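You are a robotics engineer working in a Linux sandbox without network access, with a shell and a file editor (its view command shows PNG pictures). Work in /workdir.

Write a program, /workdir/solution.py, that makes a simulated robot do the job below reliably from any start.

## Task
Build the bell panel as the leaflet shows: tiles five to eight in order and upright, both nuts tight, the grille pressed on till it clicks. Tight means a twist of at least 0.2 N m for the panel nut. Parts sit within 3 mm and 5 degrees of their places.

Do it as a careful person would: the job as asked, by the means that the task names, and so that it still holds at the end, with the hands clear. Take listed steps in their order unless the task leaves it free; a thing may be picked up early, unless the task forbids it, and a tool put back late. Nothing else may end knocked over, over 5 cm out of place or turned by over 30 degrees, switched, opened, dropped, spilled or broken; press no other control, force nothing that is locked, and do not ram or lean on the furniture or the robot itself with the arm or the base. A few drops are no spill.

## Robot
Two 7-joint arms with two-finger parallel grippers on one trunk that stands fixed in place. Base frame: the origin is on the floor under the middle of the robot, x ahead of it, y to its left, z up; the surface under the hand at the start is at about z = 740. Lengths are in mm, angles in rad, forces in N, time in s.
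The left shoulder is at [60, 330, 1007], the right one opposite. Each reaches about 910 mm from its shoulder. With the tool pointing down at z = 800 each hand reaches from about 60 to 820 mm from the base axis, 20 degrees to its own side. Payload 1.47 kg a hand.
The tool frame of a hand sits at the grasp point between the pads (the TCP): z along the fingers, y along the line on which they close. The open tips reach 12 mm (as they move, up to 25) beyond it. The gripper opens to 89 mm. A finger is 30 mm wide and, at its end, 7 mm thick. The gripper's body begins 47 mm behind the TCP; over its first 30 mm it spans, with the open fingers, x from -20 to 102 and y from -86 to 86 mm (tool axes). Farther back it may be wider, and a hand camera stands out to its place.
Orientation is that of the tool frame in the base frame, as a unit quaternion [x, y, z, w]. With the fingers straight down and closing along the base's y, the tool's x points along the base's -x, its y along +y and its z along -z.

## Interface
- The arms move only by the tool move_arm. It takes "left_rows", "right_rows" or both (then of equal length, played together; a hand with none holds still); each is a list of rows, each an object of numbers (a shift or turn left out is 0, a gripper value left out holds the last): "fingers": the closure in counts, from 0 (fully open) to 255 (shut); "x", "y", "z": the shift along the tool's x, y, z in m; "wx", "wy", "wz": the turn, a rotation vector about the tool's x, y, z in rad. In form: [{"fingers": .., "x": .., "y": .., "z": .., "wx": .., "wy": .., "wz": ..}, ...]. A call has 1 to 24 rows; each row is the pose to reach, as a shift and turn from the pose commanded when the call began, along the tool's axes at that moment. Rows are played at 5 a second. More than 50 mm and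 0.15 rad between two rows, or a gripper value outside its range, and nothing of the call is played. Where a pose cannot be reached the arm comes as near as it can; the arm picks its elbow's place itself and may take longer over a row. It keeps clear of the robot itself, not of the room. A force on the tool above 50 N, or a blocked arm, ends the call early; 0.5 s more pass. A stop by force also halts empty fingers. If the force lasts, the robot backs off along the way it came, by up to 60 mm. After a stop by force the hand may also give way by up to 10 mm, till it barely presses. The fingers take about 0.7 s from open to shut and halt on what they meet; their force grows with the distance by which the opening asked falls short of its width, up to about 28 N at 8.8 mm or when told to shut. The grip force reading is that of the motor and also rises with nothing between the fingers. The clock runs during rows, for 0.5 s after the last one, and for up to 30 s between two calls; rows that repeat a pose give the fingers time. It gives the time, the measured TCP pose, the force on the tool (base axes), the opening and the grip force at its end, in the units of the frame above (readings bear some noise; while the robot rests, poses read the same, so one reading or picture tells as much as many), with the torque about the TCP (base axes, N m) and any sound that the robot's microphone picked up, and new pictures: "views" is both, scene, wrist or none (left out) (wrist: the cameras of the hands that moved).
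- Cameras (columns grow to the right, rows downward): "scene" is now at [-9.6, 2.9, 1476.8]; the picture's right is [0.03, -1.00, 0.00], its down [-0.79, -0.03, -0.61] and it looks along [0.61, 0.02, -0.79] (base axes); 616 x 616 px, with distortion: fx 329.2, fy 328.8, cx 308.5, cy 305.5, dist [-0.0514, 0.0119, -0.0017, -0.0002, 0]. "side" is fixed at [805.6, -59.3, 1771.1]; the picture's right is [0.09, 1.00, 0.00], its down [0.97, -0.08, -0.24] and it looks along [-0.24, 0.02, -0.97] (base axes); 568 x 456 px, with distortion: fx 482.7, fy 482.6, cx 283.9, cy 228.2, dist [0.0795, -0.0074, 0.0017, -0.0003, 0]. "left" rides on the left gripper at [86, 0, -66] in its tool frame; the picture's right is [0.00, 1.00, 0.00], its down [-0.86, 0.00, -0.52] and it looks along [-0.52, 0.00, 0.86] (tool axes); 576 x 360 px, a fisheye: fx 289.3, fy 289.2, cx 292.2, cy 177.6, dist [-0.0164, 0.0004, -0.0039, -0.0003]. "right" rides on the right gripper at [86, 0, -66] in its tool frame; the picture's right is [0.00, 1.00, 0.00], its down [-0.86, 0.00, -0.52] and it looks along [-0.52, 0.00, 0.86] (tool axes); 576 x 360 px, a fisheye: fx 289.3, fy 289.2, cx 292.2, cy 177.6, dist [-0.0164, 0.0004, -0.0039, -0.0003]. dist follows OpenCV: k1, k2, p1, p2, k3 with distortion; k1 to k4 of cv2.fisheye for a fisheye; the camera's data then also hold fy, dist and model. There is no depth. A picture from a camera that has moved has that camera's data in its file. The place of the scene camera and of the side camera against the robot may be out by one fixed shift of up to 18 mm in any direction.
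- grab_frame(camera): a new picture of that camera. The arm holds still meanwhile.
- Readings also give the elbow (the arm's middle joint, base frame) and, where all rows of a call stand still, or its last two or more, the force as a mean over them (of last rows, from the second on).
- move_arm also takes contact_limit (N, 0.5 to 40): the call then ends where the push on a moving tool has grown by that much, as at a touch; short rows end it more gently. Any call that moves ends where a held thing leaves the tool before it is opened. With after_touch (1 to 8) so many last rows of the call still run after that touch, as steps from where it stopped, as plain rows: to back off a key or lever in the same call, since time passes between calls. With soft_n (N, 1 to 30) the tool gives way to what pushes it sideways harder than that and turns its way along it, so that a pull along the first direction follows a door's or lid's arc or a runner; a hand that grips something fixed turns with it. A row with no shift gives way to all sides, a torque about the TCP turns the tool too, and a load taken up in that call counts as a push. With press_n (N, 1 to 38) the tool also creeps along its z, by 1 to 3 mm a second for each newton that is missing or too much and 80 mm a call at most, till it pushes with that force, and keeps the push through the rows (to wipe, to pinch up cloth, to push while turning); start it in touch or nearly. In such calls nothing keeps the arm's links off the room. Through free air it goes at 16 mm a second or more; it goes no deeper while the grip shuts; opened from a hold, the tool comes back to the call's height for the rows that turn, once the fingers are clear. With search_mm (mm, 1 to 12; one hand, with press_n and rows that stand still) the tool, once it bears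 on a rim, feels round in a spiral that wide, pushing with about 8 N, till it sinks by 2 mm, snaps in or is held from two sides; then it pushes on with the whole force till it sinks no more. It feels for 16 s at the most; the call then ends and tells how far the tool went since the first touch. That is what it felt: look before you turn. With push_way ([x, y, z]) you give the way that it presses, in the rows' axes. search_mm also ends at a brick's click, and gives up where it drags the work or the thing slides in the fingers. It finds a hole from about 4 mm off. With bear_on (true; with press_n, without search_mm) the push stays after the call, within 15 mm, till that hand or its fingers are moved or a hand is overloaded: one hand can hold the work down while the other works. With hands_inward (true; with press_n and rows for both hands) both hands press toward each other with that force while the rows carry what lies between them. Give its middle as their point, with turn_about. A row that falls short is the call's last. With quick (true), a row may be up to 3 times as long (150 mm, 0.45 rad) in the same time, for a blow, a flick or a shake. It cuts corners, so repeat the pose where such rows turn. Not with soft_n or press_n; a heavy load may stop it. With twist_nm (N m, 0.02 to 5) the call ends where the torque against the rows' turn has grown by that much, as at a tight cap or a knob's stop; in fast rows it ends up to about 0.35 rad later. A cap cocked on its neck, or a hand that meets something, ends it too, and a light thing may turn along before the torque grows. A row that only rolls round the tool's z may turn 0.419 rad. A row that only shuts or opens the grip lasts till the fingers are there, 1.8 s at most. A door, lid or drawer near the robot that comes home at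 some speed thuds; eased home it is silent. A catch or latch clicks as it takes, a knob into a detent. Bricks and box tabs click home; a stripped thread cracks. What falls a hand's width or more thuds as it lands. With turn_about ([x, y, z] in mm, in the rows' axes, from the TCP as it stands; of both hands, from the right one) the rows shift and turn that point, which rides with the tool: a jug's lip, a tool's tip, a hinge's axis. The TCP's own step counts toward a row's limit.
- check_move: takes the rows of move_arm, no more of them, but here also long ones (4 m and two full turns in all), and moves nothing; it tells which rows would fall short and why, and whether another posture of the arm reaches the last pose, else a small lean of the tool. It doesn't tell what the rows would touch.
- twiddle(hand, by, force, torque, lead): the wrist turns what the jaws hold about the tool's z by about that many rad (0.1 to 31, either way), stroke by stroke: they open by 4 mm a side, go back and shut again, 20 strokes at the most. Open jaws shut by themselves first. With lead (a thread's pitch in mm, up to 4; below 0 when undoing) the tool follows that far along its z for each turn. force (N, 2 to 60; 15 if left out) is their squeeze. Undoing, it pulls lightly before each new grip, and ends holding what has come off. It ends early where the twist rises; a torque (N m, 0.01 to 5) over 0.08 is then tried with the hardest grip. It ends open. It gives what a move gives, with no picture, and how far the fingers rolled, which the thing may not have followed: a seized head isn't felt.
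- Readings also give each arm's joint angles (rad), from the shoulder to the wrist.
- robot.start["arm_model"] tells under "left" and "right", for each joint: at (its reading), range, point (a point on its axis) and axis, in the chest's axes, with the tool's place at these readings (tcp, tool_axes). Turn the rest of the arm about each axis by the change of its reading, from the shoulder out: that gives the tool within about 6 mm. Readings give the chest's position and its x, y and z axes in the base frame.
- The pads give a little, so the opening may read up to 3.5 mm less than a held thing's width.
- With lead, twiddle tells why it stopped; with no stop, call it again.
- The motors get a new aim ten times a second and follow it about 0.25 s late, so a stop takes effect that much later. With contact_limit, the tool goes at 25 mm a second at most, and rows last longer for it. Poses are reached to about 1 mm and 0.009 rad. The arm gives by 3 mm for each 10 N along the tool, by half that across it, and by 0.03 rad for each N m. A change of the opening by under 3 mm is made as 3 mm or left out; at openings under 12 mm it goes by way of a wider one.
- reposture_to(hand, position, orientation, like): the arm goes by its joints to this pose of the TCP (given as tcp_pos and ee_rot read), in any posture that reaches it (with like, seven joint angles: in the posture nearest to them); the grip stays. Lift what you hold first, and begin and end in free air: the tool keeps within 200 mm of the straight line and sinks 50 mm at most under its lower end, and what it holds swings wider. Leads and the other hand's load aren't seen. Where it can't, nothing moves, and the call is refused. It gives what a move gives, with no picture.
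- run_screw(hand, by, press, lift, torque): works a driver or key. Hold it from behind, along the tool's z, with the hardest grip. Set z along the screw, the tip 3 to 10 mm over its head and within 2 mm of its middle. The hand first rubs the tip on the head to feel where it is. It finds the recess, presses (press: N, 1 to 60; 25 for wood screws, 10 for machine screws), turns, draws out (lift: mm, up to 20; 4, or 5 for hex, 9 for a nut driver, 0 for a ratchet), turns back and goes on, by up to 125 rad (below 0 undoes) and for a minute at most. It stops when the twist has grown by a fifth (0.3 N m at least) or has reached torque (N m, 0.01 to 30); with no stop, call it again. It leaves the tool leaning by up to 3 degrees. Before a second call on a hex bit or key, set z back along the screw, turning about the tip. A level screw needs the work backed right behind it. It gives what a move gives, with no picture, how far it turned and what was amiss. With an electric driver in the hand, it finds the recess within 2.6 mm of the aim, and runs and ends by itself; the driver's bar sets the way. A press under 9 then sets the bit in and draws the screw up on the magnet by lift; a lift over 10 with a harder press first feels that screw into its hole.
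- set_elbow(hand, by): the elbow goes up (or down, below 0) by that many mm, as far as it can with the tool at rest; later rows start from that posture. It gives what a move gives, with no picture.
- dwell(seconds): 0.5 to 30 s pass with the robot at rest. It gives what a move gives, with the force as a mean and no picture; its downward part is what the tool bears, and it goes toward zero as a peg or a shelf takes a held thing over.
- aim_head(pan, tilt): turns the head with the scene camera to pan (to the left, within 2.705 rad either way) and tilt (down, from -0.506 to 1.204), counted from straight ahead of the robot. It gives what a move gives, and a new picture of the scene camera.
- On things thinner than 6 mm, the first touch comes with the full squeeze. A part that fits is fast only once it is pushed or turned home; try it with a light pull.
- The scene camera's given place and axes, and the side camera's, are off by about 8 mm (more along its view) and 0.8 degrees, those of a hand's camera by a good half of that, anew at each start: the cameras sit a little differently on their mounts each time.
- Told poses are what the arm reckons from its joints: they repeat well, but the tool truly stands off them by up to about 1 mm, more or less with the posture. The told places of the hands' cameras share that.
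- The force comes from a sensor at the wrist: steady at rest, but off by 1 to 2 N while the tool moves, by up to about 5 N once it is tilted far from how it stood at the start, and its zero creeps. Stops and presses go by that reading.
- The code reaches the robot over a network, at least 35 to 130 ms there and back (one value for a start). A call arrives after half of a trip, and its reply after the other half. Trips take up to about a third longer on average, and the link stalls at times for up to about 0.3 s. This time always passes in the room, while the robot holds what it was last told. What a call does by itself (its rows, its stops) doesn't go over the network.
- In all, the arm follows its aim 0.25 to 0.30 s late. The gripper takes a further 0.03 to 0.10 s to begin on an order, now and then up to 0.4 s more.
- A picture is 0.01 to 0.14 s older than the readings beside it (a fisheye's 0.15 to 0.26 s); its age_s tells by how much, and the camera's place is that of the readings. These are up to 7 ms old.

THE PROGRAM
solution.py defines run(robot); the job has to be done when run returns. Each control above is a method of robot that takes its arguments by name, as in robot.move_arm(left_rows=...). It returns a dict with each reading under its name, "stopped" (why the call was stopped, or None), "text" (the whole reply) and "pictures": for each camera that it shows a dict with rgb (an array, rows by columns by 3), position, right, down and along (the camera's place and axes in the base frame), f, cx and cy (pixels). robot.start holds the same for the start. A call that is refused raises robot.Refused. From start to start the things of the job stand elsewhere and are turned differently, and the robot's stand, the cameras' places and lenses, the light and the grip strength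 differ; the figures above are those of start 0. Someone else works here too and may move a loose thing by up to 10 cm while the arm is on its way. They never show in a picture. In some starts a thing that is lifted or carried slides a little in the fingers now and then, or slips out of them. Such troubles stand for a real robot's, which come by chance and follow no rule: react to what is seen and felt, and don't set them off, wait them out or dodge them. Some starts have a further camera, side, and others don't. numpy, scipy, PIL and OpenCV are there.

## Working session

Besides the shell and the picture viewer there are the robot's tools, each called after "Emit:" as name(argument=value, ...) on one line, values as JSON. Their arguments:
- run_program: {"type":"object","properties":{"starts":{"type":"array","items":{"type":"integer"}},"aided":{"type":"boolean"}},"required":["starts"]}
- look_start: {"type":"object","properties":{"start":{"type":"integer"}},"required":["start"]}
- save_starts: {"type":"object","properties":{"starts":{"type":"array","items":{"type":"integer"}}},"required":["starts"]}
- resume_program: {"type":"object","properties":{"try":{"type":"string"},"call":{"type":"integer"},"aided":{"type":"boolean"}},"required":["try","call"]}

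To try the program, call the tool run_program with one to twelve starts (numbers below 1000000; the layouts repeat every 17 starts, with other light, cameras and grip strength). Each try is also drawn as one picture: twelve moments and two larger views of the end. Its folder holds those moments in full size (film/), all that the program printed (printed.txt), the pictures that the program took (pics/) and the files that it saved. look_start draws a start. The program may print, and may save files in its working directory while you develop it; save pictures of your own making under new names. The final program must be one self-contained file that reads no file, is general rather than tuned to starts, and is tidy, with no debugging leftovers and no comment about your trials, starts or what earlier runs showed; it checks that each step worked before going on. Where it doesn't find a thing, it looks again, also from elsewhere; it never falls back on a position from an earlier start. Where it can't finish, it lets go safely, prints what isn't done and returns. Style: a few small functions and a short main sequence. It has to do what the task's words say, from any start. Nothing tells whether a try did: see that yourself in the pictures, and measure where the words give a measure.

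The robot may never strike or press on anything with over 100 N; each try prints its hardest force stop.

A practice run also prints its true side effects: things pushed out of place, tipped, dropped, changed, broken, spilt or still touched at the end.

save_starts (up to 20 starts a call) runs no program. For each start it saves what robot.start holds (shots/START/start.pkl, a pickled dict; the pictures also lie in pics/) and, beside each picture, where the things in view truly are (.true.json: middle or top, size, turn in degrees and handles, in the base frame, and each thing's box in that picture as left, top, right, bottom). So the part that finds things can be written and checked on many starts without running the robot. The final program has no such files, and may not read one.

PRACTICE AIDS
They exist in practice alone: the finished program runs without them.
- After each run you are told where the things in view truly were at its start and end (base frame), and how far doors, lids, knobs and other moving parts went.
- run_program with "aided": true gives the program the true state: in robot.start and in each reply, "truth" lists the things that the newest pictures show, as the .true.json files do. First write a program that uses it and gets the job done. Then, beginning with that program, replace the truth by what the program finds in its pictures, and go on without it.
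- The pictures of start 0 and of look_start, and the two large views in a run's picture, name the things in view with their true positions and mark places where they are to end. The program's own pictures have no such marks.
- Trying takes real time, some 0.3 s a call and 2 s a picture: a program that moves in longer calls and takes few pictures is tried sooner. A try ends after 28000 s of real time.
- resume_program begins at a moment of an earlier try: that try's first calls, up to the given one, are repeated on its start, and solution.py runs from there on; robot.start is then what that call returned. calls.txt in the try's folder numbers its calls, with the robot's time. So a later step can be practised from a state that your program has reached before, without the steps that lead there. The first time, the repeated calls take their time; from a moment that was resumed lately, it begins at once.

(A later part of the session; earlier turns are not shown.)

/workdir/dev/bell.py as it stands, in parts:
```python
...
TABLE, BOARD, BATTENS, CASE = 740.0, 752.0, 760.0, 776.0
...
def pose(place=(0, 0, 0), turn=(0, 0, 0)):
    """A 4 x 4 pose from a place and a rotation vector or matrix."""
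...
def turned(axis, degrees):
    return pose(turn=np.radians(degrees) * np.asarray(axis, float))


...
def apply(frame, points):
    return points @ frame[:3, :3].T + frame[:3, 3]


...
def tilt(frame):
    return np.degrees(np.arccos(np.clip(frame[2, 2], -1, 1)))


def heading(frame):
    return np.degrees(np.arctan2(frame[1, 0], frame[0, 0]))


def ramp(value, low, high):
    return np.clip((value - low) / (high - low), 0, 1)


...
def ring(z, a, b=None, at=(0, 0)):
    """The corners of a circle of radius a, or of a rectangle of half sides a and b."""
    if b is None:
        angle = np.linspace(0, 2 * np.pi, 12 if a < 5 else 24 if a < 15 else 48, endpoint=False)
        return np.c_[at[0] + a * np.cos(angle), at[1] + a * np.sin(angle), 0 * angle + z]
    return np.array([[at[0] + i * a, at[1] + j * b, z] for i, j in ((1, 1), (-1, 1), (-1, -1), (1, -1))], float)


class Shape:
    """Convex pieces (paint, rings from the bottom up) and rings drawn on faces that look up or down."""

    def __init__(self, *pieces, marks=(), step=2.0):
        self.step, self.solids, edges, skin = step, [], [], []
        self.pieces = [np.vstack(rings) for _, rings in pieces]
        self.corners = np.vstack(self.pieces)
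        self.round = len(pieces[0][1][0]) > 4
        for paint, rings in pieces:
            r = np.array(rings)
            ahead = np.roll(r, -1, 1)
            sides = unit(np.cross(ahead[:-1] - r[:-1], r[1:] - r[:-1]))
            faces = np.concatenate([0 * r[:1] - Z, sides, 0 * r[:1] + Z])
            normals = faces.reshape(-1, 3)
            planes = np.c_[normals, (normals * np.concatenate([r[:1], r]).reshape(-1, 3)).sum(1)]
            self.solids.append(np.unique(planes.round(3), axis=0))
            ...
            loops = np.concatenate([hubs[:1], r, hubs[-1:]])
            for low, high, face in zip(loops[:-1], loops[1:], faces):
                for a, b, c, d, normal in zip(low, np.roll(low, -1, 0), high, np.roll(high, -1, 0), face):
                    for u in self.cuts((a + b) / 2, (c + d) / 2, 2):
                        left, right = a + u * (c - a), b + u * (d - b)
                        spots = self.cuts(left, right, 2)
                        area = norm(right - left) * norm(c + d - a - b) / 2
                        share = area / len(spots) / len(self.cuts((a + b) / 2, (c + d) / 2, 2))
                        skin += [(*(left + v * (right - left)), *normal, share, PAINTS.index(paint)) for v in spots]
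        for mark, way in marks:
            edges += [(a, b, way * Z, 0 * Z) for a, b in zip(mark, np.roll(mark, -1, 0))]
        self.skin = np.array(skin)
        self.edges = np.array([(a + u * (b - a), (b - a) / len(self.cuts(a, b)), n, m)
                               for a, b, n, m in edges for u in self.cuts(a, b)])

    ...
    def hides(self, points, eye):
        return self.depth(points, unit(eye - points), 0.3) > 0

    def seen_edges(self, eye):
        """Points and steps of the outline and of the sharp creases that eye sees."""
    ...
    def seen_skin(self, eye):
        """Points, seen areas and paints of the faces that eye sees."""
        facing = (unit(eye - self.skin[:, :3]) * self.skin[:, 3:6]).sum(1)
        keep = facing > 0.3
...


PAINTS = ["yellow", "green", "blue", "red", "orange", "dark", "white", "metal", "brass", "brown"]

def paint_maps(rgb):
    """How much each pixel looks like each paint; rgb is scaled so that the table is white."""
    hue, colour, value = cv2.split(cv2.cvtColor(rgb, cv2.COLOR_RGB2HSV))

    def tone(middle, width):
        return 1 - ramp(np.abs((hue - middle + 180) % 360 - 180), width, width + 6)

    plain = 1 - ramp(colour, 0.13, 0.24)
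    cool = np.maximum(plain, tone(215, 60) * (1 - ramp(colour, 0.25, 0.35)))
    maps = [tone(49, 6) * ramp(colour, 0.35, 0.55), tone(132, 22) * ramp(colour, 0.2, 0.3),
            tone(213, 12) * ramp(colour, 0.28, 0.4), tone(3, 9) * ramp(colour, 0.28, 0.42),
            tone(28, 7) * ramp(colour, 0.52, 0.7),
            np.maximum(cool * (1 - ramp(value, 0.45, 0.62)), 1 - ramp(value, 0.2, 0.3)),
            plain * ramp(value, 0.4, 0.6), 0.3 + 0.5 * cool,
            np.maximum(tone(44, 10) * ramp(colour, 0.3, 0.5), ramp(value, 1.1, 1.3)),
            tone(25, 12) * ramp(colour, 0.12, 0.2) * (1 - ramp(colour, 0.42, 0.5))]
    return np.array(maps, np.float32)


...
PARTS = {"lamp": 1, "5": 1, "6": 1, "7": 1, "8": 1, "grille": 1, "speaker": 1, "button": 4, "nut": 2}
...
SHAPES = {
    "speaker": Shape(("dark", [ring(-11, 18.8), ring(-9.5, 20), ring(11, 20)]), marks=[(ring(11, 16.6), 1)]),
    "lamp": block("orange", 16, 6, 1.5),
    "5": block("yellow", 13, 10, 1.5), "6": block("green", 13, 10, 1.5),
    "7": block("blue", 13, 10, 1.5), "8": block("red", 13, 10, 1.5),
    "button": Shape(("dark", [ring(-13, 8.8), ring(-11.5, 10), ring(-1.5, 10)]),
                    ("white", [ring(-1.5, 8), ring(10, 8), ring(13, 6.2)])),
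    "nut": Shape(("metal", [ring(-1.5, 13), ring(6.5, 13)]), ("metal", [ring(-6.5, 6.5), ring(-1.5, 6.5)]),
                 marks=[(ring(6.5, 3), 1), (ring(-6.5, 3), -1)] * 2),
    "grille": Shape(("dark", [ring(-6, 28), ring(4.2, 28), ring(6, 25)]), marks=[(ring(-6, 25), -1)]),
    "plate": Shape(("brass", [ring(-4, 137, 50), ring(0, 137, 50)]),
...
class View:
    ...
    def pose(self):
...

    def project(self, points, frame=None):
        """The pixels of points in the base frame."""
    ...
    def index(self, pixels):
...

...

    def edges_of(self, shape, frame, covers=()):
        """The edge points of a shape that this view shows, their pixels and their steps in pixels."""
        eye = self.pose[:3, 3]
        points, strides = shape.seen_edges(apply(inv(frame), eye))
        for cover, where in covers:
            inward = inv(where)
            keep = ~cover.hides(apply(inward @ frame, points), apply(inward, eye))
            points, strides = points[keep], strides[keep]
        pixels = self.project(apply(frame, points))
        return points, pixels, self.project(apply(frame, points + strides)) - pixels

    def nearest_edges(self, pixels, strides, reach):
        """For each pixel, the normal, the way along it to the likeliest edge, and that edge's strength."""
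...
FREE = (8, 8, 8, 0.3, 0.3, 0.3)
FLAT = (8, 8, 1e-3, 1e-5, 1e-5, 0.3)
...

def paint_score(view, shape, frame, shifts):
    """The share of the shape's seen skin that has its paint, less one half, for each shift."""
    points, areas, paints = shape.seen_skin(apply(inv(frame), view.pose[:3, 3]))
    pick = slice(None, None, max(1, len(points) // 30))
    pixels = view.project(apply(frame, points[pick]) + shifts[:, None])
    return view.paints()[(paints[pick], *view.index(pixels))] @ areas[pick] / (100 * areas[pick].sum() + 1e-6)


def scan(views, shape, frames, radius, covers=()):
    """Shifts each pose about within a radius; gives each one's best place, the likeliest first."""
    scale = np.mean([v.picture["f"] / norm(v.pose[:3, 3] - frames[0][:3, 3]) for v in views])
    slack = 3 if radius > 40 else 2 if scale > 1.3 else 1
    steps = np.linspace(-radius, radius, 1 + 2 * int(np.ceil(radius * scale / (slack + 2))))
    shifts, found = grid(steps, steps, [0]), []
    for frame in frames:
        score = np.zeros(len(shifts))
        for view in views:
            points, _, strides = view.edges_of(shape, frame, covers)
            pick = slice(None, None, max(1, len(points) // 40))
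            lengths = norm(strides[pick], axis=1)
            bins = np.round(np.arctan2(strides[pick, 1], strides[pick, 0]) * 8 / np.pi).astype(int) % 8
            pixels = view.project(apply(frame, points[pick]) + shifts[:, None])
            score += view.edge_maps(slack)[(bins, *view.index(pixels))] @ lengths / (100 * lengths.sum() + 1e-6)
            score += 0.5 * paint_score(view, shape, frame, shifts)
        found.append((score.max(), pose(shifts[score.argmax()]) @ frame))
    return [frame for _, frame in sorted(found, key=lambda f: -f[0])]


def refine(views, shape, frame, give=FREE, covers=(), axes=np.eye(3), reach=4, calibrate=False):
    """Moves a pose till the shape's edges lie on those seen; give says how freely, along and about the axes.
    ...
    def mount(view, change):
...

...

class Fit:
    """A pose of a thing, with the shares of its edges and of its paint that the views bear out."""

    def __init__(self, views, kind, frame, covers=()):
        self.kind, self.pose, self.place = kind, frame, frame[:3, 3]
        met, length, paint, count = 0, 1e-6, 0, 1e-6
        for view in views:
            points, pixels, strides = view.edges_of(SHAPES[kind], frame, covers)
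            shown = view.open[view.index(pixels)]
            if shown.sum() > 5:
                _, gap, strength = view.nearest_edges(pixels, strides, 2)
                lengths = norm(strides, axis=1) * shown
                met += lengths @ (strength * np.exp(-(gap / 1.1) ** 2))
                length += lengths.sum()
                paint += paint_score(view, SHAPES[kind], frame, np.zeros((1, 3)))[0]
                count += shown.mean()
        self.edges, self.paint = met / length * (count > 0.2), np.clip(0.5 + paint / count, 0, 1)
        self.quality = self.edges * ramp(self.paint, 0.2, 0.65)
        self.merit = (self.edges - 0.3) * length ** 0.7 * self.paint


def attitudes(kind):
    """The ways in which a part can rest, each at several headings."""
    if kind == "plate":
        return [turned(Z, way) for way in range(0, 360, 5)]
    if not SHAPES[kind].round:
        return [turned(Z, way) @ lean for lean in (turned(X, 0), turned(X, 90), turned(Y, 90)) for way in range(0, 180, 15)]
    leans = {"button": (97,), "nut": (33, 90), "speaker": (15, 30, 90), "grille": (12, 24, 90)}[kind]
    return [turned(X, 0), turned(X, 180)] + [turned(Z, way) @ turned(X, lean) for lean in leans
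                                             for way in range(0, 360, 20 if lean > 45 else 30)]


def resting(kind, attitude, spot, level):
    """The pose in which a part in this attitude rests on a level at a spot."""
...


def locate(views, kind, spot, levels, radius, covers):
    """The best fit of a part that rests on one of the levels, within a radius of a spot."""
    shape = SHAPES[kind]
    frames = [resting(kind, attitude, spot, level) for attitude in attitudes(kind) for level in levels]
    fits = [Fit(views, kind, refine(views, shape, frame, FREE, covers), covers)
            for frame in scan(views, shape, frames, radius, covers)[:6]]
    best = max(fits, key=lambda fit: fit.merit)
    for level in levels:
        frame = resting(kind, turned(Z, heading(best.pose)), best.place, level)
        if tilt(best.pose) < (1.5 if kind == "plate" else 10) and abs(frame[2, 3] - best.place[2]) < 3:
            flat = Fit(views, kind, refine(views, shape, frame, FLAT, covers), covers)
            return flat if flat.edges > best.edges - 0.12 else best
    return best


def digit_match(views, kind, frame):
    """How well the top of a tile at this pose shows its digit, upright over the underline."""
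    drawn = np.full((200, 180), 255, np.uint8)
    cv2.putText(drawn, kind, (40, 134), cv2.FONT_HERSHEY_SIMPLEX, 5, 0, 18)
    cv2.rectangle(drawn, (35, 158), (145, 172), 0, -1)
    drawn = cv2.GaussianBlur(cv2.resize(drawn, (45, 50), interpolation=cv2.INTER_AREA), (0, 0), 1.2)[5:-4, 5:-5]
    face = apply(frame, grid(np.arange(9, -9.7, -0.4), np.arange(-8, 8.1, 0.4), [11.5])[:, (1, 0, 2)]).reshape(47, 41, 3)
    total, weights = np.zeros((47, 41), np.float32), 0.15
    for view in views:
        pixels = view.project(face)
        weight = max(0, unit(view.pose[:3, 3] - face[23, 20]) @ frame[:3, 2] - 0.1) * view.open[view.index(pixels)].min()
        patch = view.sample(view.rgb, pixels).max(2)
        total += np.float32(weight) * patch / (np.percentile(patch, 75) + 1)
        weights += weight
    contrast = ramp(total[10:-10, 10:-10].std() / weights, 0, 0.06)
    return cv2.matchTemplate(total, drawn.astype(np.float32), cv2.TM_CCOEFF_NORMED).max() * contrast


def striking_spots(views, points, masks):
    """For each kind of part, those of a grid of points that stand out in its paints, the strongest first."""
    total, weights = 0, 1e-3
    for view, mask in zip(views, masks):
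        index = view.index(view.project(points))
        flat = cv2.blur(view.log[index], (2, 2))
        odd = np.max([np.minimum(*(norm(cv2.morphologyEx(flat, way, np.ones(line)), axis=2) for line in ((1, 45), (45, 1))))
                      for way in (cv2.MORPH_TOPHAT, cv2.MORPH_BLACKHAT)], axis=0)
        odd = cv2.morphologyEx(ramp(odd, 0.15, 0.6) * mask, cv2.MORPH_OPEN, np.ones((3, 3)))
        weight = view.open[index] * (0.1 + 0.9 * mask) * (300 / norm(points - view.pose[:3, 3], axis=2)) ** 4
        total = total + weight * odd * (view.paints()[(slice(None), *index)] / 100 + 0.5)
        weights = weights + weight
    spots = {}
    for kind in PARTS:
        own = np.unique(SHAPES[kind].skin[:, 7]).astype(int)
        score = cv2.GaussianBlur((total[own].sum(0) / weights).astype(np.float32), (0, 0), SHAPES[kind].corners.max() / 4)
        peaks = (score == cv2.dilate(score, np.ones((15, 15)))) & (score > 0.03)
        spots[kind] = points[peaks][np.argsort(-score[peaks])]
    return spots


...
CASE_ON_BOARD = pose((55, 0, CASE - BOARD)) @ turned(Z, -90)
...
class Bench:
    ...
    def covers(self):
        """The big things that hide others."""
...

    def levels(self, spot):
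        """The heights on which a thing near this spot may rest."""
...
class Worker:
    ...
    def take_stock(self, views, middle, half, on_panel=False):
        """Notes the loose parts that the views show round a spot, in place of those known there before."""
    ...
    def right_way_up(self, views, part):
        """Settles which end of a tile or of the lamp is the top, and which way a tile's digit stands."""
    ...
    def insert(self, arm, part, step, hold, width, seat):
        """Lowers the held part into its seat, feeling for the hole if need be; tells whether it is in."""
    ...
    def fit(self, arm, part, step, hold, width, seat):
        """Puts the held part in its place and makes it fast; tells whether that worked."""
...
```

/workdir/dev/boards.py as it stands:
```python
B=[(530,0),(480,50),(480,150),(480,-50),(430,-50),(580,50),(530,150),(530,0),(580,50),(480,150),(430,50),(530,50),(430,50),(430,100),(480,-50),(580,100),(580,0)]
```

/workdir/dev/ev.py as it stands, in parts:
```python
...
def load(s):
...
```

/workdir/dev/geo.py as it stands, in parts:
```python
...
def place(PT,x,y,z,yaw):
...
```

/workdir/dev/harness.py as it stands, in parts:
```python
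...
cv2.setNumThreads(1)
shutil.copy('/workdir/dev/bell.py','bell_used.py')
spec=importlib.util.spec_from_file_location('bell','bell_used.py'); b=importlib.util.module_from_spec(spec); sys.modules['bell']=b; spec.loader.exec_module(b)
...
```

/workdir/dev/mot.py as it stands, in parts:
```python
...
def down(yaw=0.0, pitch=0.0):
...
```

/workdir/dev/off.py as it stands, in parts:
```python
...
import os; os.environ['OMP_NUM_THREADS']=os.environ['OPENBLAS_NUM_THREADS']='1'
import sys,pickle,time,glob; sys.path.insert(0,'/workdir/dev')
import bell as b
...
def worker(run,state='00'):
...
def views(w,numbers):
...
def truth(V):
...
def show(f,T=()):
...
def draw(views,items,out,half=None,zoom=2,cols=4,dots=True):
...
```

```bash
cd /workdir && cat > /tmp/d.py <<'EOF'
import sys; sys.path.insert(0,'/workdir/dev')
from off import *
import collections
R=collections.defaultdict(list)
for run in sorted(glob.glob('runs/014*')):
    run=run[5:]; w=worker(run); G=pickle.load(open(f'runs/{run}/groups.pkl','rb'))
    print(run,[a.camera.white.round() for a in w.arms],[a.camera.mount[:3,3] for a in w.arms])
    for k,t,ns in G:
        if t['tilt']: continue
        V=views(w,ns); f=pose(t['centre'])@turned(Z,t['yaw']); f=refine(V,SHAPES[k],f,FREE)
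        for v in V:
            P,A,C=SHAPES[k].seen_skin(apply(inv(f),v.pose[:3,3])); px=v.project(apply(f,P)); ok=v.open[v.index(px)]>0
            c=(v.rgb/v.camera.white)[v.index(px)]; top=P[:,2]>SHAPES[k].corners[:,2].max()-0.1
            for name,m in (('top',top),('side',~top&(C==C.min())),('side2',~top&(C!=C.min()))):
                if (m&ok).sum()>3: R[k,name].append(cv2.cvtColor(np.float32(np.median(c[m&ok],0))[None,None],cv2.COLOR_RGB2HSV)[0,0])
np.set_printoptions(precision=2)
for k in sorted(R):
    a=np.array(R[k]); print(k,len(a),*[np.percentile(a[:,i],[2,10,50,90,98]) for i in range(3)])
EOF
python3 /tmp/d.py
```

```text
014_start22 [array([215., 210., 191.], dtype=float32), array([178., 214., 214.], dtype=float32)] [array([ 1.5,  0.3, 10.5]), array([-1.3,  3.1,  5.7])]
014_start23 [array([205., 196., 184.], dtype=float32), array([233., 224., 212.], dtype=float32)] [array([4.7, 1.8, 5.4]), array([ 3.9, -0.2,  4.3])]
014_start24 [array([165., 168., 158.], dtype=float32), array([138., 138., 128.], dtype=float32)] [array([ 2.3, -0.4, -1.7]), array([-1.1,  4.2, -3.8])]
014_start25 [array([204., 190., 163.], dtype=float32), array([192., 184., 163.], dtype=float32)] [array([ 1.2,  4.1, -6.5]), array([-1.8, -2.2, -8.8])]
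014_start26 [array([163., 152., 135.], dtype=float32), array([167., 156., 142.], dtype=float32)] [array([ 7. , -0.3, 10.2]), array([5.8, 0.5, 4.6])]
014_start27 [array([203., 196., 179.], dtype=float32), array([217., 210., 191.], dtype=float32)] [array([ 1.2,  1.1, -1.3]), array([-2.3,  2.6,  2.9])]
014_start28 [array([225., 202., 177.], dtype=float32), array([240., 226., 205.], dtype=float32)] [array([ 4.7, -0.6,  1.4]), array([ 0.5,  2.3, -0.4])]
014_start29 [array([190., 200., 195.], dtype=float32), array([183., 188., 179.], dtype=float32)] [array([-7.2, -0.6, -2.9]), array([ 0.9, -3. ,  1.6])]
014_start30 [array([220., 212., 195.], dtype=float32), array([218., 204., 184.], dtype=float32)] [array([1.8, 2.1, 5.3]), array([-3.4, -0.3,  3.3])]
014_start31 [array([208., 198., 184.], dtype=float32), array([188., 180., 172.], dtype=float32)] [array([-0.9, -0.1, -5. ]), array([-5.3, -0.8,  6.6])]
014_start32 [array([203., 202., 186.], dtype=float32), array([182., 180., 163.], dtype=float32)] [array([ 0.8, -1.7, -3.9]), array([-1.6,  1. ,  4.1])]
014_start33 [array([200., 208., 209.], dtype=float32), array([193., 194., 188.], dtype=float32)] [array([-5.4,  2.4, -0.6]), array([ 2.4,  0.5, 13. ])]
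('button', 'side') 168 [13.11 19.78 29.36 40.33 56.  ] [0.05 0.12 0.28 0.39 0.46] [0.07 0.08 0.12 0.2  0.27]
('button', 'side2') 168 [ 12.15  23.83  43.09  74.78 317.96] [0.01 0.02 0.06 0.1  0.13] [0.44 0.48 0.61 0.77 0.83]
('button', 'top') 168 [  4.69  21.05 201.06 288.68 341.43] [0.   0.01 0.02 0.05 0.07] [0.68 0.78 0.96 1.12 1.25]
('grille', 'side') 16 [ 29.84 121.72 222.49 328.73 347.71] [0.02 0.02 0.06 0.1  0.14] [0.23 0.24 0.27 0.29 0.3 ]
('grille', 'top') 16 [215.21 216.85 221.56 228.   228.78] [0.06 0.07 0.08 0.12 0.13] [0.23 0.25 0.31 0.39 0.43]
('lamp', 'side') 40 [25.91 27.3  29.13 30.2  32.53] [0.57 0.6  0.83 0.9  0.91] [0.3  0.39 0.51 0.63 0.74]
('lamp', 'top') 40 [16.61 22.58 29.3  30.7  31.29] [0.28 0.38 0.8  0.87 0.89] [0.6  0.7  0.83 1.09 1.25]
('nut', 'side') 92 [ 11.38  18.69  25.94  28.68 290.94] [0.03 0.09 0.28 0.36 0.39] [0.21 0.24 0.33 0.49 0.63]
('nut', 'top') 92 [ 25.9  218.14 232.6  287.31 317.4 ] [0.02 0.02 0.06 0.13 0.31] [0.41 0.49 0.9  1.39 1.59]
('speaker', 'side') 40 [14.69 18.69 26.17 36.98 45.9 ] [0.05 0.08 0.18 0.32 0.38] [0.07 0.1  0.14 0.27 0.57]
('speaker', 'top') 40 [  7.02  25.85 163.39 263.26 347.96] [0.   0.01 0.03 0.13 0.31] [0.25 0.3  0.43 0.55 0.6 ]
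```

```bash
cd /workdir && python3 - <<'EOF'
s=open('dev/bell.py').read()
def rep(a,b,n=1):
    global s
    assert s.count(a)==n,(s.count(a),a)
    s=s.replace(a,b)
rep('''    """Convex pieces (paint, rings from the bottom up) and rings drawn on faces that look up or down."""

    def __init__(self, *pieces, marks=(), step=2.0):''','''    """Convex pieces (paint, rings from the bottom up), with rings and dabs of paint on faces that look up or down."""

    def __init__(self, *pieces, marks=(), dabs=(), step=2.0):''')
rep('''        self.skin = np.array(skin)
''','''        self.skin = np.array(skin + [(0, 0, z, 0, 0, way, 1, PAINTS.index(paint)) for paint, z, way in dabs])
''')
rep('"orange", "dark", "white", "metal", "brass", "brown"]','"orange", "black", "grey", "white", "metal", "hole", "brass", "brown"]')
rep("""            np.maximum(cool * (1 - ramp(value, 0.45, 0.62)), 1 - ramp(value, 0.2, 0.3)),
            plain * ramp(value, 0.4, 0.6), 0.3 + 0.5 * cool,
""","""            1 - ramp(value, 0.22, 0.36), cool * ramp(value, 0.12, 0.2) * (1 - ramp(value, 0.45, 0.62)),
            plain * ramp(value, 0.35, 0.5), 0.45 + 0.4 * cool,
            ramp(cv2.morphologyEx(np.log(value + 0.1), cv2.MORPH_BLACKHAT, np.ones((21, 21))), 0.1, 0.45),
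""")
rep("""    "speaker": Shape(("dark", [ring(-11, 18.8), ring(-9.5, 20), ring(11, 20)]), marks=[(ring(11, 16.6), 1)]),
""","""    "speaker": Shape(("black", [ring(-11, 18.8), ring(-9.5, 20), ring(11, 20)]), top="metal", marks=[(ring(11, 16.6), 1)]),
""")
rep("marks=(), dabs=(), step=2.0):","top=None, marks=(), dabs=(), step=2.0):")
rep("share, PAINTS.index(paint)) for v in spots]","share, PAINTS.index(top if top and normal[2] > 0.99 else paint)) for v in spots]")
rep('Shape(("dark", [ring(-13, 8.8)','Shape(("black", [ring(-13, 8.8)')
rep("""                 marks=[(ring(6.5, 3), 1), (ring(-6.5, 3), -1)] * 2),""","""                 marks=[(ring(6.5, 13), 1), (ring(6.5, 3), 1), (ring(-6.5, 3), -1)] * 2, dabs=[("hole", 6.5, 1), ("hole", -6.5, -1)]),""")
rep('Shape(("dark", [ring(-6, 28)','Shape(("grey", [ring(-6, 28)')
a=s.index("def paint_score("); b=s.index("def scan(")
s=s[:a]+s[b:]
rep("""            score += 0.5 * paint_score(view, shape, frame, shifts)
""","""            points, areas, paints = shape.seen_skin(apply(inv(frame), view.pose[:3, 3]))
            pick = slice(None, None, max(1, len(points) // 30))
            pixels = view.project(apply(frame, points[pick]) + shifts[:, None])
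            score += view.paints()[(paints[pick], *view.index(pixels))] @ areas[pick] / (200 * areas[pick].sum() + 1e-6)
""")
a=s.index("class Fit:"); b=s.index("def attitudes(")
s=s[:a]+'''class Fit:
    """A pose of a thing, with the shares of its edges and of its least fitting paint that the views bear out."""

    def __init__(self, views, kind, frame, covers=()):
        self.kind, self.pose, self.place = kind, frame, frame[:3, 3]
        met, length, whole, painted = 0, 1e-6, 1e-6, np.zeros((2, len(PAINTS)))
        for view in views:
            points, pixels, strides = view.edges_of(SHAPES[kind], frame, covers)
            if len(points):
                _, gap, strength = view.nearest_edges(pixels, strides, 2)
                lengths = norm(strides, axis=1) * view.open[view.index(pixels)]
                met += lengths @ (strength * np.exp(-(gap / 1.1) ** 2))
                length, whole = length + lengths.sum(), whole + norm(strides, axis=1).sum()
                points, areas, paints = SHAPES[kind].seen_skin(apply(inv(frame), view.pose[:3, 3]))
                index = view.index(view.project(apply(frame, points)))
                areas = areas * view.open[index] * view.unhidden(apply(frame, points), covers)
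                painted += [np.bincount(paints, areas * share, len(PAINTS)) for share in (view.paints()[(paints, *index)] / 100, 1)]
        self.edges = met / length * (length > 0.15 * whole)
        self.paint = min((0.5 + share / area for share, area in painted.T if area > 0), default=0)
        self.quality = self.edges * ramp(self.paint, 0.15, 0.6)
        self.merit = (self.edges - 0.3) * length ** 0.7 * np.sqrt(self.paint)


'''+s[b:]
rep('''        eye = self.pose[:3, 3]
        points, strides = shape.seen_edges(apply(inv(frame), eye))
        for cover, where in covers:
            inward = inv(where)
            keep = ~cover.hides(apply(inward @ frame, points), apply(inward, eye))
            points, strides = points[keep], strides[keep]
        pixels''','''        points, strides = shape.seen_edges(apply(inv(frame), self.pose[:3, 3]))
        keep = self.unhidden(apply(frame, points), covers)
        points, strides = points[keep], strides[keep]
        pixels''')
rep('''    def edges_of(self''','''    def unhidden(self, points, covers):
        """Which points none of the covers, each a shape and its pose, hides."""
        keep = np.ones(len(points), bool)
        for cover, where in covers:
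            keep &= ~cover.hides(apply(inv(where), points), apply(inv(where), self.pose[:3, 3]))
        return keep

    def edges_of(self''')
a=s.index("def locate("); b=s.index("def digit_match(")
s=s[:a]+'''def locate(views, kind, spot, levels, radius, covers):
    """The best fit of a part that rests on one of the levels, within a radius of a spot."""
    shape = SHAPES[kind]
    frames = [resting(kind, attitude, spot, level) for attitude in attitudes(kind) for level in levels]
    frames = scan(views, shape, frames, radius, covers)
    frames = frames[:5] + [frame for frame in frames[5:] if tilt(frame) < 1][:1]
    fits = [Fit(views, kind, refine(views, shape, frame, FREE, covers), covers) for frame in frames]
    best = max(fits, key=lambda fit: fit.merit * (1.15 if tilt(fit.pose) < 10 else 1))
    for level in levels:
        frame = resting(kind, turned(Z, heading(best.pose)), best.place, level)
        if tilt(best.pose) < (1.5 if kind == "plate" else 10) and abs(frame[2, 3] - best.place[2]) < 4:
            flat = Fit(views, kind, refine(views, shape, frame, FLAT, covers), covers)
            return flat if flat.edges > best.edges - 0.12 else best
    return best


'''+s[b:]
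rep("""        own = np.unique(SHAPES[kind].skin[:, 7]).astype(int)
""","""        own = [PAINTS.index(paint) for paint in SHAPES[kind].paints]
""")
rep("""        self.corners = np.vstack(self.pieces)
""","""        self.corners, self.paints = np.vstack(self.pieces), {paint for paint, _ in pieces}
""")
open('dev/bell.py','w').write(s)
EOF
cat > dev/e_survey.py <<'EOF'
import sys; sys.path.insert(0,'/workdir/dev')
from off import *
lo=b.locate; ALL=[]
def lo2(*a):
    r=lo(*a); ALL.append(r); return r
b.locate=lo2
for run in sys.argv[1:]:
    run=run.replace('runs/',''); w=worker(run); V=views(w,range(2,26)); T=[t for t in truth(V) if t['kind'] in PARTS]; t0=time.time(); ALL.clear(); w.bench.loose=[]
    w.take_stock(V,w.bench.board[:3,3],(230,470))
    def ok(f): return [t for t in T if t['kind']==f.kind and norm(f.place-t['centre'])<10]
    def near(f):
        t=min(T,key=lambda t:norm(f.place-t['centre'])); return t['kind'] if norm(f.place-t['centre'])<25 else str((f.place-w.bench.board[:3,3])[:2].astype(int))
    miss=[(t['kind'],t['centre'],t['tilt']) for t in T if not any(t in ok(f) for f in w.bench.loose)]
    print(run,len(w.bench.loose),'%.0fs'%(time.time()-t0),'MISS %s'%miss if miss else '','| weak',*['%s(T%d/%d):%.2f,%.2f'%(f.kind,tilt(f.pose),ok(f)[0]['tilt'],f.edges,f.paint) for f in ALL if ok(f) and (f.quality<0.63 or abs(tilt(f.pose)-ok(f)[0]['tilt'])>8)],'| false',*['%s%s@%s:%.2f,%.2f'%('TAKEN ' if f in w.bench.loose else '',f.kind,near(f),f.edges,f.paint) for f in ALL if not ok(f) and f.quality>0.38],flush=True)
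EOF
cat > dev/e_close.py <<'EOF'
import sys; sys.path.insert(0,'/workdir/dev')
from off import *
import collections
R=collections.defaultdict(list)
for run in sys.argv[1:]:
    run=run.replace('runs/',''); w=worker(run); G=pickle.load(open(f'runs/{run}/groups.pkl','rb'))
    for k,t,ns in G:
        V=views(w,ns); T=[u for u in truth(V) if u['kind']==k and norm(np.array(u['centre'])-t['centre'])<3]
        if not T or not V: continue
        c=np.array(t['centre']); f=locate(V,k,c+(4,-4,0),w.bench.levels(c),14,w.bench.covers())
        if not SHAPES[k].round: w.right_way_up(V,f)
        e=f.place-c; R[k,t['tilt']>0].append((f.edges,f.paint,norm(e[:2]),abs(e[2]),abs(tilt(f.pose)-t['tilt'])))
        if norm(e[:2])>1.5 or abs(e[2])>1.6 or abs(tilt(f.pose)-t['tilt'])>4 or f.quality<0.55 or (t['tilt']>45 and k in 'lamp5678'): print(run,ns,show(f,T),'axis',f.pose[:3,2],'at',(c-w.bench.board[:3,3])[:2])
np.set_printoptions(precision=2)
for k in sorted(R): a=np.array(R[k]); print(k,len(a),'min',a[:,:2].min(0),'med',np.median(a,0),'max',a[:,2:].max(0))
EOF
cat > dev/par.sh <<'EOF'
# usage: par.sh script runs...
s=$1; shift; A=(); B=(); i=0; for r in "$@"; do if ((i++%2)); then B+=($r); else A+=($r); fi; done
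python3 $s ${A[@]} > /tmp/a.txt 2>&1 & python3 $s ${B[@]} > /tmp/b.txt 2>&1; wait; cat /tmp/a.txt /tmp/b.txt
EOF
bash dev/par.sh dev/e_survey.py runs/013* runs/014*
```

```text
013_start17 13 18s MISS [('nut', [428.0, -250.0, 758.0], 0)] | weak speaker(T0/0):0.61,0.85 nut(T0/0):0.59,0.82 nut(T0/0):0.59,0.84 | false button@[-141  221]:0.50,0.73 TAKEN nut@[-146  225]:0.65,0.78 nut@[-143  315]:0.58,0.75
013_start21 12 17s MISS [('button', [391.0, 310.0, 753.0], 0)] | weak 7(T0/90):0.74,0.88 speaker(T0/0):0.62,0.85 nut(T90/90):0.61,0.70 nut(T0/0):0.56,0.77 | false speaker@[-212  410]:0.47,0.97 speaker@[-211  286]:0.44,0.84 nut@6:0.56,0.64
014_start23 13 14s MISS [('button', [688.0, 463.0, 765.0], 0), ('nut', [485.0, -152.0, 758.0], 0)] | weak nut(T0/0):0.60,0.84 | false TAKEN button@[-142  221]:0.70,0.80 nut@button:0.57,0.85 TAKEN nut@[-145  325]:0.73,0.80
014_start25 13 17s MISS [('nut', [614.0, -183.0, 758.0], 0)] | weak speaker(T0/0):0.59,0.80 nut(T0/0):0.59,0.82 | false button@[-140  224]:0.57,0.79 button@[-140  313]:0.51,0.76 TAKEN nut@[-141  314]:0.64,0.78
014_start27 13 18s  | weak lamp(T0/0):0.63,0.71 nut(T10/0):0.58,0.84 | false speaker@[-216  299]:0.43,1.00 button@[-137  220]:0.53,0.83 button@[-137  308]:0.60,0.83 nut@[-147  212]:0.54,0.66 nut@[-141  310]:0.56,0.77 nut@[163 354]:0.44,0.57
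014_start29 13 14s  | weak 8(T0/0):0.60,0.78 | false button@[-187  311]:0.43,0.57 button@[-141  217]:0.54,0.69 button@[-140  322]:0.63,0.74 nut@button:0.55,0.85 nut@[-154  212]:0.63,0.59 nut@[-182  305]:0.46,0.85 nut@[-142  302]:0.64,0.71
014_start31 13 13s  | weak 7(T0/90):0.72,0.82 | false button@[-137  321]:0.58,0.76 nut@[-141  310]:0.60,0.77
014_start33 13 13s MISS [('button', [410.0, 336.0, 753.0], 0)] | weak | false button@nut:0.43,0.87 TAKEN button@[-142  324]:0.73,0.90 button@[-140  213]:0.53,0.57 button@[-140  256]:0.58,0.58
013_start19 13 16s MISS [('nut', [466.0, -135.0, 758.0], 0)] | weak nut(T14/0):0.63,0.85 | false button@button:0.67,0.90 nut@[-146  221]:0.63,0.84 TAKEN nut@[-150  310]:0.68,0.80
014_start22 12 14s MISS [('lamp', [635.0, -318.0, 752.0], 0), ('nut', [410.0, -287.0, 749.0], 30)] | weak lamp(T0/0):0.83,0.39 | false grille@speaker:0.54,0.59 button@[-137  311]:0.60,0.73 nut@[-149  212]:0.55,0.64 TAKEN nut@[-139  310]:0.68,0.76 nut@lamp:0.53,0.70
014_start24 13 13s MISS [('button', [443.0, 344.0, 765.0], 0)] | weak 7(T0/90):0.79,0.88 | false TAKEN button@[-136  308]:0.59,0.83 nut@[-137  220]:0.60,0.79 nut@button:0.55,0.81 nut@7:0.51,0.63
014_start26 12 18s MISS [('lamp', [476.0, -166.0, 763.0], 0)] | weak lamp(T0/0):0.83,0.41 | false button@[-139  311]:0.57,0.60 nut@[-147  313]:0.57,0.63
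014_start28 13 15s MISS [('nut', [680.0, -24.0, 758.0], 0)] | weak speaker(T0/0):0.62,0.82 | false button@[-140  224]:0.55,0.81 TAKEN nut@[-143  226]:0.71,0.78
014_start30 13 16s MISS [('button', [578.0, 221.0, 765.0], 0)] | weak speaker(T0/0):0.55,0.85 button(T80/90):0.62,0.68 button(T0/0):0.57,0.78 button(T0/0):0.61,0.98 | false speaker@[-212  175]:0.46,0.98 button@[-138  224]:0.54,0.85 TAKEN button@[-139  326]:0.61,0.87 nut@button:0.54,0.74 nut@[-140  240]:0.60,0.78
014_start32 13 16s MISS [('button', [410.0, 370.0, 753.0], 0)] | weak speaker(T0/0):0.56,0.85 button(T0/0):0.60,0.86 button(T0/0):0.62,0.78 | false TAKEN button@[-140  224]:0.57,0.86
```

```bash
cd /workdir && python3 dev/e_close.py runs/014*
```

```text
014_start22 [50, 51, 52, 53] <6 [390.7 293.9 750.4] T90 y66 e0.83 p0.77 q0.83 | 6 [ 0.7 -0.1  0.4] T90> axis [-0.9  0.4 -0. ] at [-188.5  244. ]
014_start23 [34, 35, 36, 37] <nut [ 484.6 -152.1  758.5] T0 y-4 e0.55 p0.79 q0.55 | nut [-0.4 -0.1  0.5] T0> axis [-0.  0.  1.] at [ -44.5 -301.8]
014_start23 [62, 63, 64, 65] <5 [600.4 523.1 753.3] T89 y-99 e0.82 p0.92 q0.82 | 5 [-0.6 -0.9  0.3] T90> axis [0. 1. 0.] at [ 71.5 374.2]
014_start24 [38, 39, 40, 41] <nut [ 560.9 -235.4  758.5] T0 y34 e0.53 p0.80 q0.53 | nut [-0.1  0.6  0.5] T0> axis [-0.  0.  1.] at [  35.1 -236. ]
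014_start24 [42, 43, 44, 45] <nut [ 486.8 -182.5  758.5] T0 y28 e0.52 p0.80 q0.52 | nut [-0.2  0.5  0.5] T0> axis [-0.  0.  1.] at [ -38.9 -183. ]
014_start24 [62, 63, 64, 65] <7 [652.5 385.4 750.1] T89 y-10 e0.91 p0.83 q0.91 | 7 [-0.5  0.4  0.1] T90> axis [0.2 1.  0. ] at [127.1 385. ]
014_start25 [26, 27, 28, 29] <lamp [ 620.3 -324.   745.8] T92 y140 e0.71 p0.55 q0.63 | lamp [ 0.3  0.  -0.2] T90> axis [-0.6 -0.8 -0. ] at [  40.2 -369.7]
014_start25 [34, 35, 36, 37] <nut [ 613.3 -182.9  758.5] T0 y-6 e0.47 p0.81 q0.47 | nut [-0.7  0.1  0.5] T0> axis [-0.  0.  1.] at [  34.2 -228.7]
014_start25 [42, 43, 44, 45] <nut [ 550.6 -127.6  758.5] T0 y150 e0.45 p0.81 q0.45 | nut [-0.4  0.4  0.5] T0> axis [-0.  0.  1.] at [ -28.8 -173.7]
014_start25 [50, 51, 52, 53] <7 [763.8  53.2 753. ] T89 y-3 e0.83 p0.78 q0.83 | 7 [-0.2 -0.8  0. ] T90> axis [ 1. -0.  0.] at [184.2   8.3]
014_start25 [66, 67, 68, 69] <5 [676.8 430.7 753.2] T89 y102 e0.83 p0.84 q0.83 | 5 [-0.2 -0.3  0.2] T90> axis [-0.3  1.   0. ] at [ 97.2 385.3]
014_start26 [38, 39, 40, 41] <nut [498.1 -30.8 758.5] T0 y-87 e0.46 p0.81 q0.46 | nut [0.1 0.2 0.5] T0> axis [-0.  0.  1.] at [  17.8 -176.9]
014_start27 [30, 31, 32, 33] <nut [ 292.1 -262.5  758.5] T0 y147 e0.50 p0.81 q0.50 | nut [ 0.1 -0.5  0.5] T0> axis [0. 0. 1.] at [-134.4 -312.2]
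014_start27 [58, 59, 60, 61] <5 [604.7 429.7 752.9] T89 y80 e0.74 p0.94 q0.74 | 5 [-0.3  0.7 -0.1] T90> axis [0.4 0.9 0. ] at [178.6 378.8]
014_start28 [26, 27, 28, 29] <lamp [ 553.  -320.   746.1] T93 y49 e0.81 p0.65 q0.81 | lamp [-0.  -0.   0.1] T90> axis [ 0.8 -0.7 -0. ] at [  23.1 -365.8]
014_start28 [38, 39, 40, 41] <nut [ 422.  -164.9  758.5] T0 y-179 e0.52 p0.80 q0.52 | nut [0.  0.1 0.5] T0> axis [0. 0. 1.] at [-107.9 -210.8]
014_start30 [46, 47, 48, 49] <button [578.2 220.  765. ] T0 y-5 e0.54 p0.95 q0.54 | button [ 0.2 -1.   0. ] T0> axis [-0.  0.  1.] at [149.3 126.5]
014_start30 [50, 51, 52, 53] <8 [243.  306.  753.1] T90 y-104 e0.67 p0.97 q0.67 | 8 [1.  0.  0.1] T90> axis [-0.9  0.4 -0. ] at [-186.7  211.5]
014_start31 [46, 47, 48, 49] <7 [675.5  91.6 750.4] T89 y82 e0.91 p0.83 q0.91 | 7 [ 0.5 -0.4  0.4] T90> axis [ 1.  -0.1  0. ] at [197.2 142.1]
014_start32 [42, 43, 44, 45] <speaker [735.5 130.6 763. ] T0 y1 e0.41 p0.76 q0.41 | speaker [-0.5 -0.4 -0. ] T0> axis [ 0. -0.  1.] at [155.8  35.1]
014_start32 [46, 47, 48, 49] <button [556.4 276.2 765. ] T0 y-10 e0.29 p0.86 q0.29 | button [0.4 2.2 0. ] T0> axis [-0. -0.  1.] at [-24.2 178.1]
014_start32 [50, 51, 52, 53] <button [468.6 331.8 765. ] T0 y3 e0.36 p0.84 q0.36 | button [0.6 2.8 0. ] T0> axis [ 0. -0.  1.] at [-112.2  233.1]
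014_start32 [54, 55, 56, 57] <button [409.9 370.5 753. ] T0 y6 e0.35 p0.70 q0.35 | button [-0.1  0.5  0. ] T0> axis [0. 0. 1.] at [-170.2  274.1]
014_start32 [58, 59, 60, 61] <button [602.5 398.6 766.4] T10 y2 e0.36 p0.78 q0.36 | button [-0.5  1.6  1.4] T0> axis [-0.1  0.1  1. ] at [ 22.8 301.1]
014_start33 [26, 27, 28, 29] <grille [ 743.1 -294.6  757.7] T25 y123 e0.79 p0.94 q0.79 | grille [ 0.1 -1.6  0.7] T25> axis [ 0.4 -0.   0.9] at [ 162.8 -292.9]
('5', True) 3 min [0.74 0.84] med [0.82 0.92 0.76 0.18 0.74] max [1.11 0.33 0.76]
('6', True) 1 min [0.83 0.77] med [0.83 0.77 0.69 0.45 0.44] max [0.69 0.45 0.44]
('7', True) 3 min [0.83 0.78] med [0.91 0.83 0.68 0.07 0.74] max [0.81 0.39 1.27]
('8', True) 1 min [0.67 0.97] med [0.67 0.97 0.98 0.12 0.06] max [0.98 0.12 0.06]
('button', False) 42 min [0.29 0.7 ] med [0.7  0.94 0.43 0.   0.  ] max [ 2.9   1.41 10.15]
('button', True) 6 min [0.64 0.64] med [0.72 0.79 0.62 0.28 2.15] max [1.17 0.96 3.6 ]
('grille', False) 4 min [0.75 0.87] med [0.86 0.89 0.39 0.38 0.08] max [0.78 0.93 0.24]
('grille', True) 8 min [0.77 0.86] med [0.8  0.94 0.37 0.29 0.66] max [1.56 1.39 0.94]
('lamp', False) 10 min [0.68 0.54] med [0.77 0.83 0.38 0.5  0.  ] max [1.29 1.45 0.6 ]
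('lamp', True) 2 min [0.71 0.55] med [0.76 0.6  0.18 0.14 2.46] max [0.32 0.15 2.71]
('nut', False) 22 min [0.45 0.78] med [0.58 0.8  0.4  0.5  0.  ] max [1.3 0.5 0. ]
('nut', True) 1 min [0.78 0.82] med [0.78 0.82 0.54 0.65 0.96] max [0.54 0.65 0.96]
('speaker', False) 9 min [0.41 0.76] med [0.71 0.85 0.36 0.   0.  ] max [0.76 0.   0.  ]
('speaker', True) 2 min [0.71 0.85] med [0.75 0.85 0.54 0.94 0.22] max [0.78 1.18 0.27]
```

```bash
cd /workdir && cat > /tmp/d.py <<'EOF'
import sys; sys.path.insert(0,'/workdir/dev')
from off import *
exec(open('/workdir/dev/boards.py').read())
for run in sorted(glob.glob('runs/014*'))+sorted(glob.glob('runs/013*')):
    run=run[5:]; w=worker(run); i=int(run.split('start')[1])%17; true=pose((*B[i],BOARD))@CASE_ON_BOARD; out=[]
    for ns in (range(2,14),range(14,26)):
        V=views(w,ns); f=refine(V,SHAPES['case'],true,FLAT,reach=3)
        out.append('%s e%.2f/%.2f'%((f-true)[:2,3],Fit(V[:8],'case',f).edges,Fit(V[8:],'case',f).edges))
    print(run,(w.bench.case-true)[:2,3],'%.2f'%(heading(w.bench.case)+90),*out,(w.bench.board[:2,3]-B[i]),'plate',w.bench.plate[:3,3]-(*B[i],0),'%.1f'%heading(w.bench.plate))
w=worker('014_start32'); V=views(w,[6,10,11,12]); draw(V,[('case',w.bench.case)],'pics/a.png',zoom=1.5,cols=2)
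EOF
python3 /tmp/d.py
```

```text
014_start22 [0.1 0.1] 0.03 [ 0.2 -0.4] e0.86/0.90 [0.1 0.1] e0.85/0.90 [-1.5  0. ] plate [-94.9  -0.1 764. ] -90.0
014_start23 [-0.5 -0. ] -0.07 [-0.5 -0.4] e0.87/0.82 [-0.5 -0. ] e0.80/0.87 [-0.5 -0.2] plate [-95.7  -0.2 764. ] -90.1
014_start24 [-0.6  1.2] 0.16 [-0.2  0.5] e0.81/0.86 [-0.6  1.2] e0.80/0.77 [-4.1  0. ] plate [-95.5   0.4 764. ] -89.8
014_start25 [-0. -0.] -0.00 [-0.6 -0.3] e0.79/0.84 [-0. -0.] e0.72/0.80 [-0.2 -4.3] plate [-95.3  -0.2 764. ] -90.2
014_start26 [ 0.  -0.2] 0.01 [ 0.1 -0.1] e0.87/0.92 [ 0.  -0.1] e0.75/0.83 [ 0.2 -4.1] plate [-94.8  -0.1 764. ] -90.1
014_start27 [ 0.1 -0. ] 0.05 [0.4 1. ] e0.77/0.83 [ 0.1 -0. ] e0.75/0.82 [-3.6  0.2] plate [-94.5   0.4 764. ] -90.0
014_start28 [-0.   0.2] -0.01 [-0.1  0.3] e0.79/0.84 [-0.   0.2] e0.76/0.84 [-0.1 -4.2] plate [-95.    0.1 764. ] -90.0
014_start29 [1.1 0.3] -0.00 [-0.3  0.5] e0.86/0.87 [1.1 0.3] e0.81/0.83 [0.2 0.4] plate [-94.6   0.2 764. ] -90.5
014_start30 [0.1 0.2] 0.07 [ 0.3 -1. ] e0.70/0.76 [0.1 0.2] e0.87/0.90 [-1.3 -5.5] plate [-94.9  -0.2 764. ] -89.9
014_start31 [-0.   0.1] 0.08 [ 0.1 -0.2] e0.83/0.89 [-0.   0.1] e0.79/0.84 [-2.2 -0.1] plate [-94.9  -0.1 764. ] -90.0
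014_start32 [ 0.3 -0.3] 0.02 [-0.9  1.1] e0.65/0.44 [ 0.3 -0.3] e0.86/0.91 [ 0.2 -4.1] plate [-94.7  -0.2 764. ] -90.0
014_start33 [ 1.  -0.8] -0.08 [-0.1 -0. ] e0.85/0.91 [ 1.  -0.8] e0.81/0.87 [ 0.2 -0.1] plate [-94.7  -0.3 764. ] -90.4
013_start17 [ 0.  -0.2] -0.09 [-0.4 -0.7] e0.84/0.87 [ 0.  -0.2] e0.69/0.78 [-0.5 -4.8] plate [-95.5  -0.5 764. ] -90.3
013_start19 [ 0.2 -0.5] 0.00 [ 0.2 -0.4] e0.80/0.87 [ 0.2 -0.5] e0.78/0.84 [ 0.  -0.4] plate [-94.9  -0.5 764. ] -90.1
013_start21 [-0.3  1.5] 0.17 [-0.9 -0. ] e0.79/0.83 [-0.3  1.5] e0.80/0.84 [-4.4  0.7] plate [-95.8   0.7 764. ] -89.9
```

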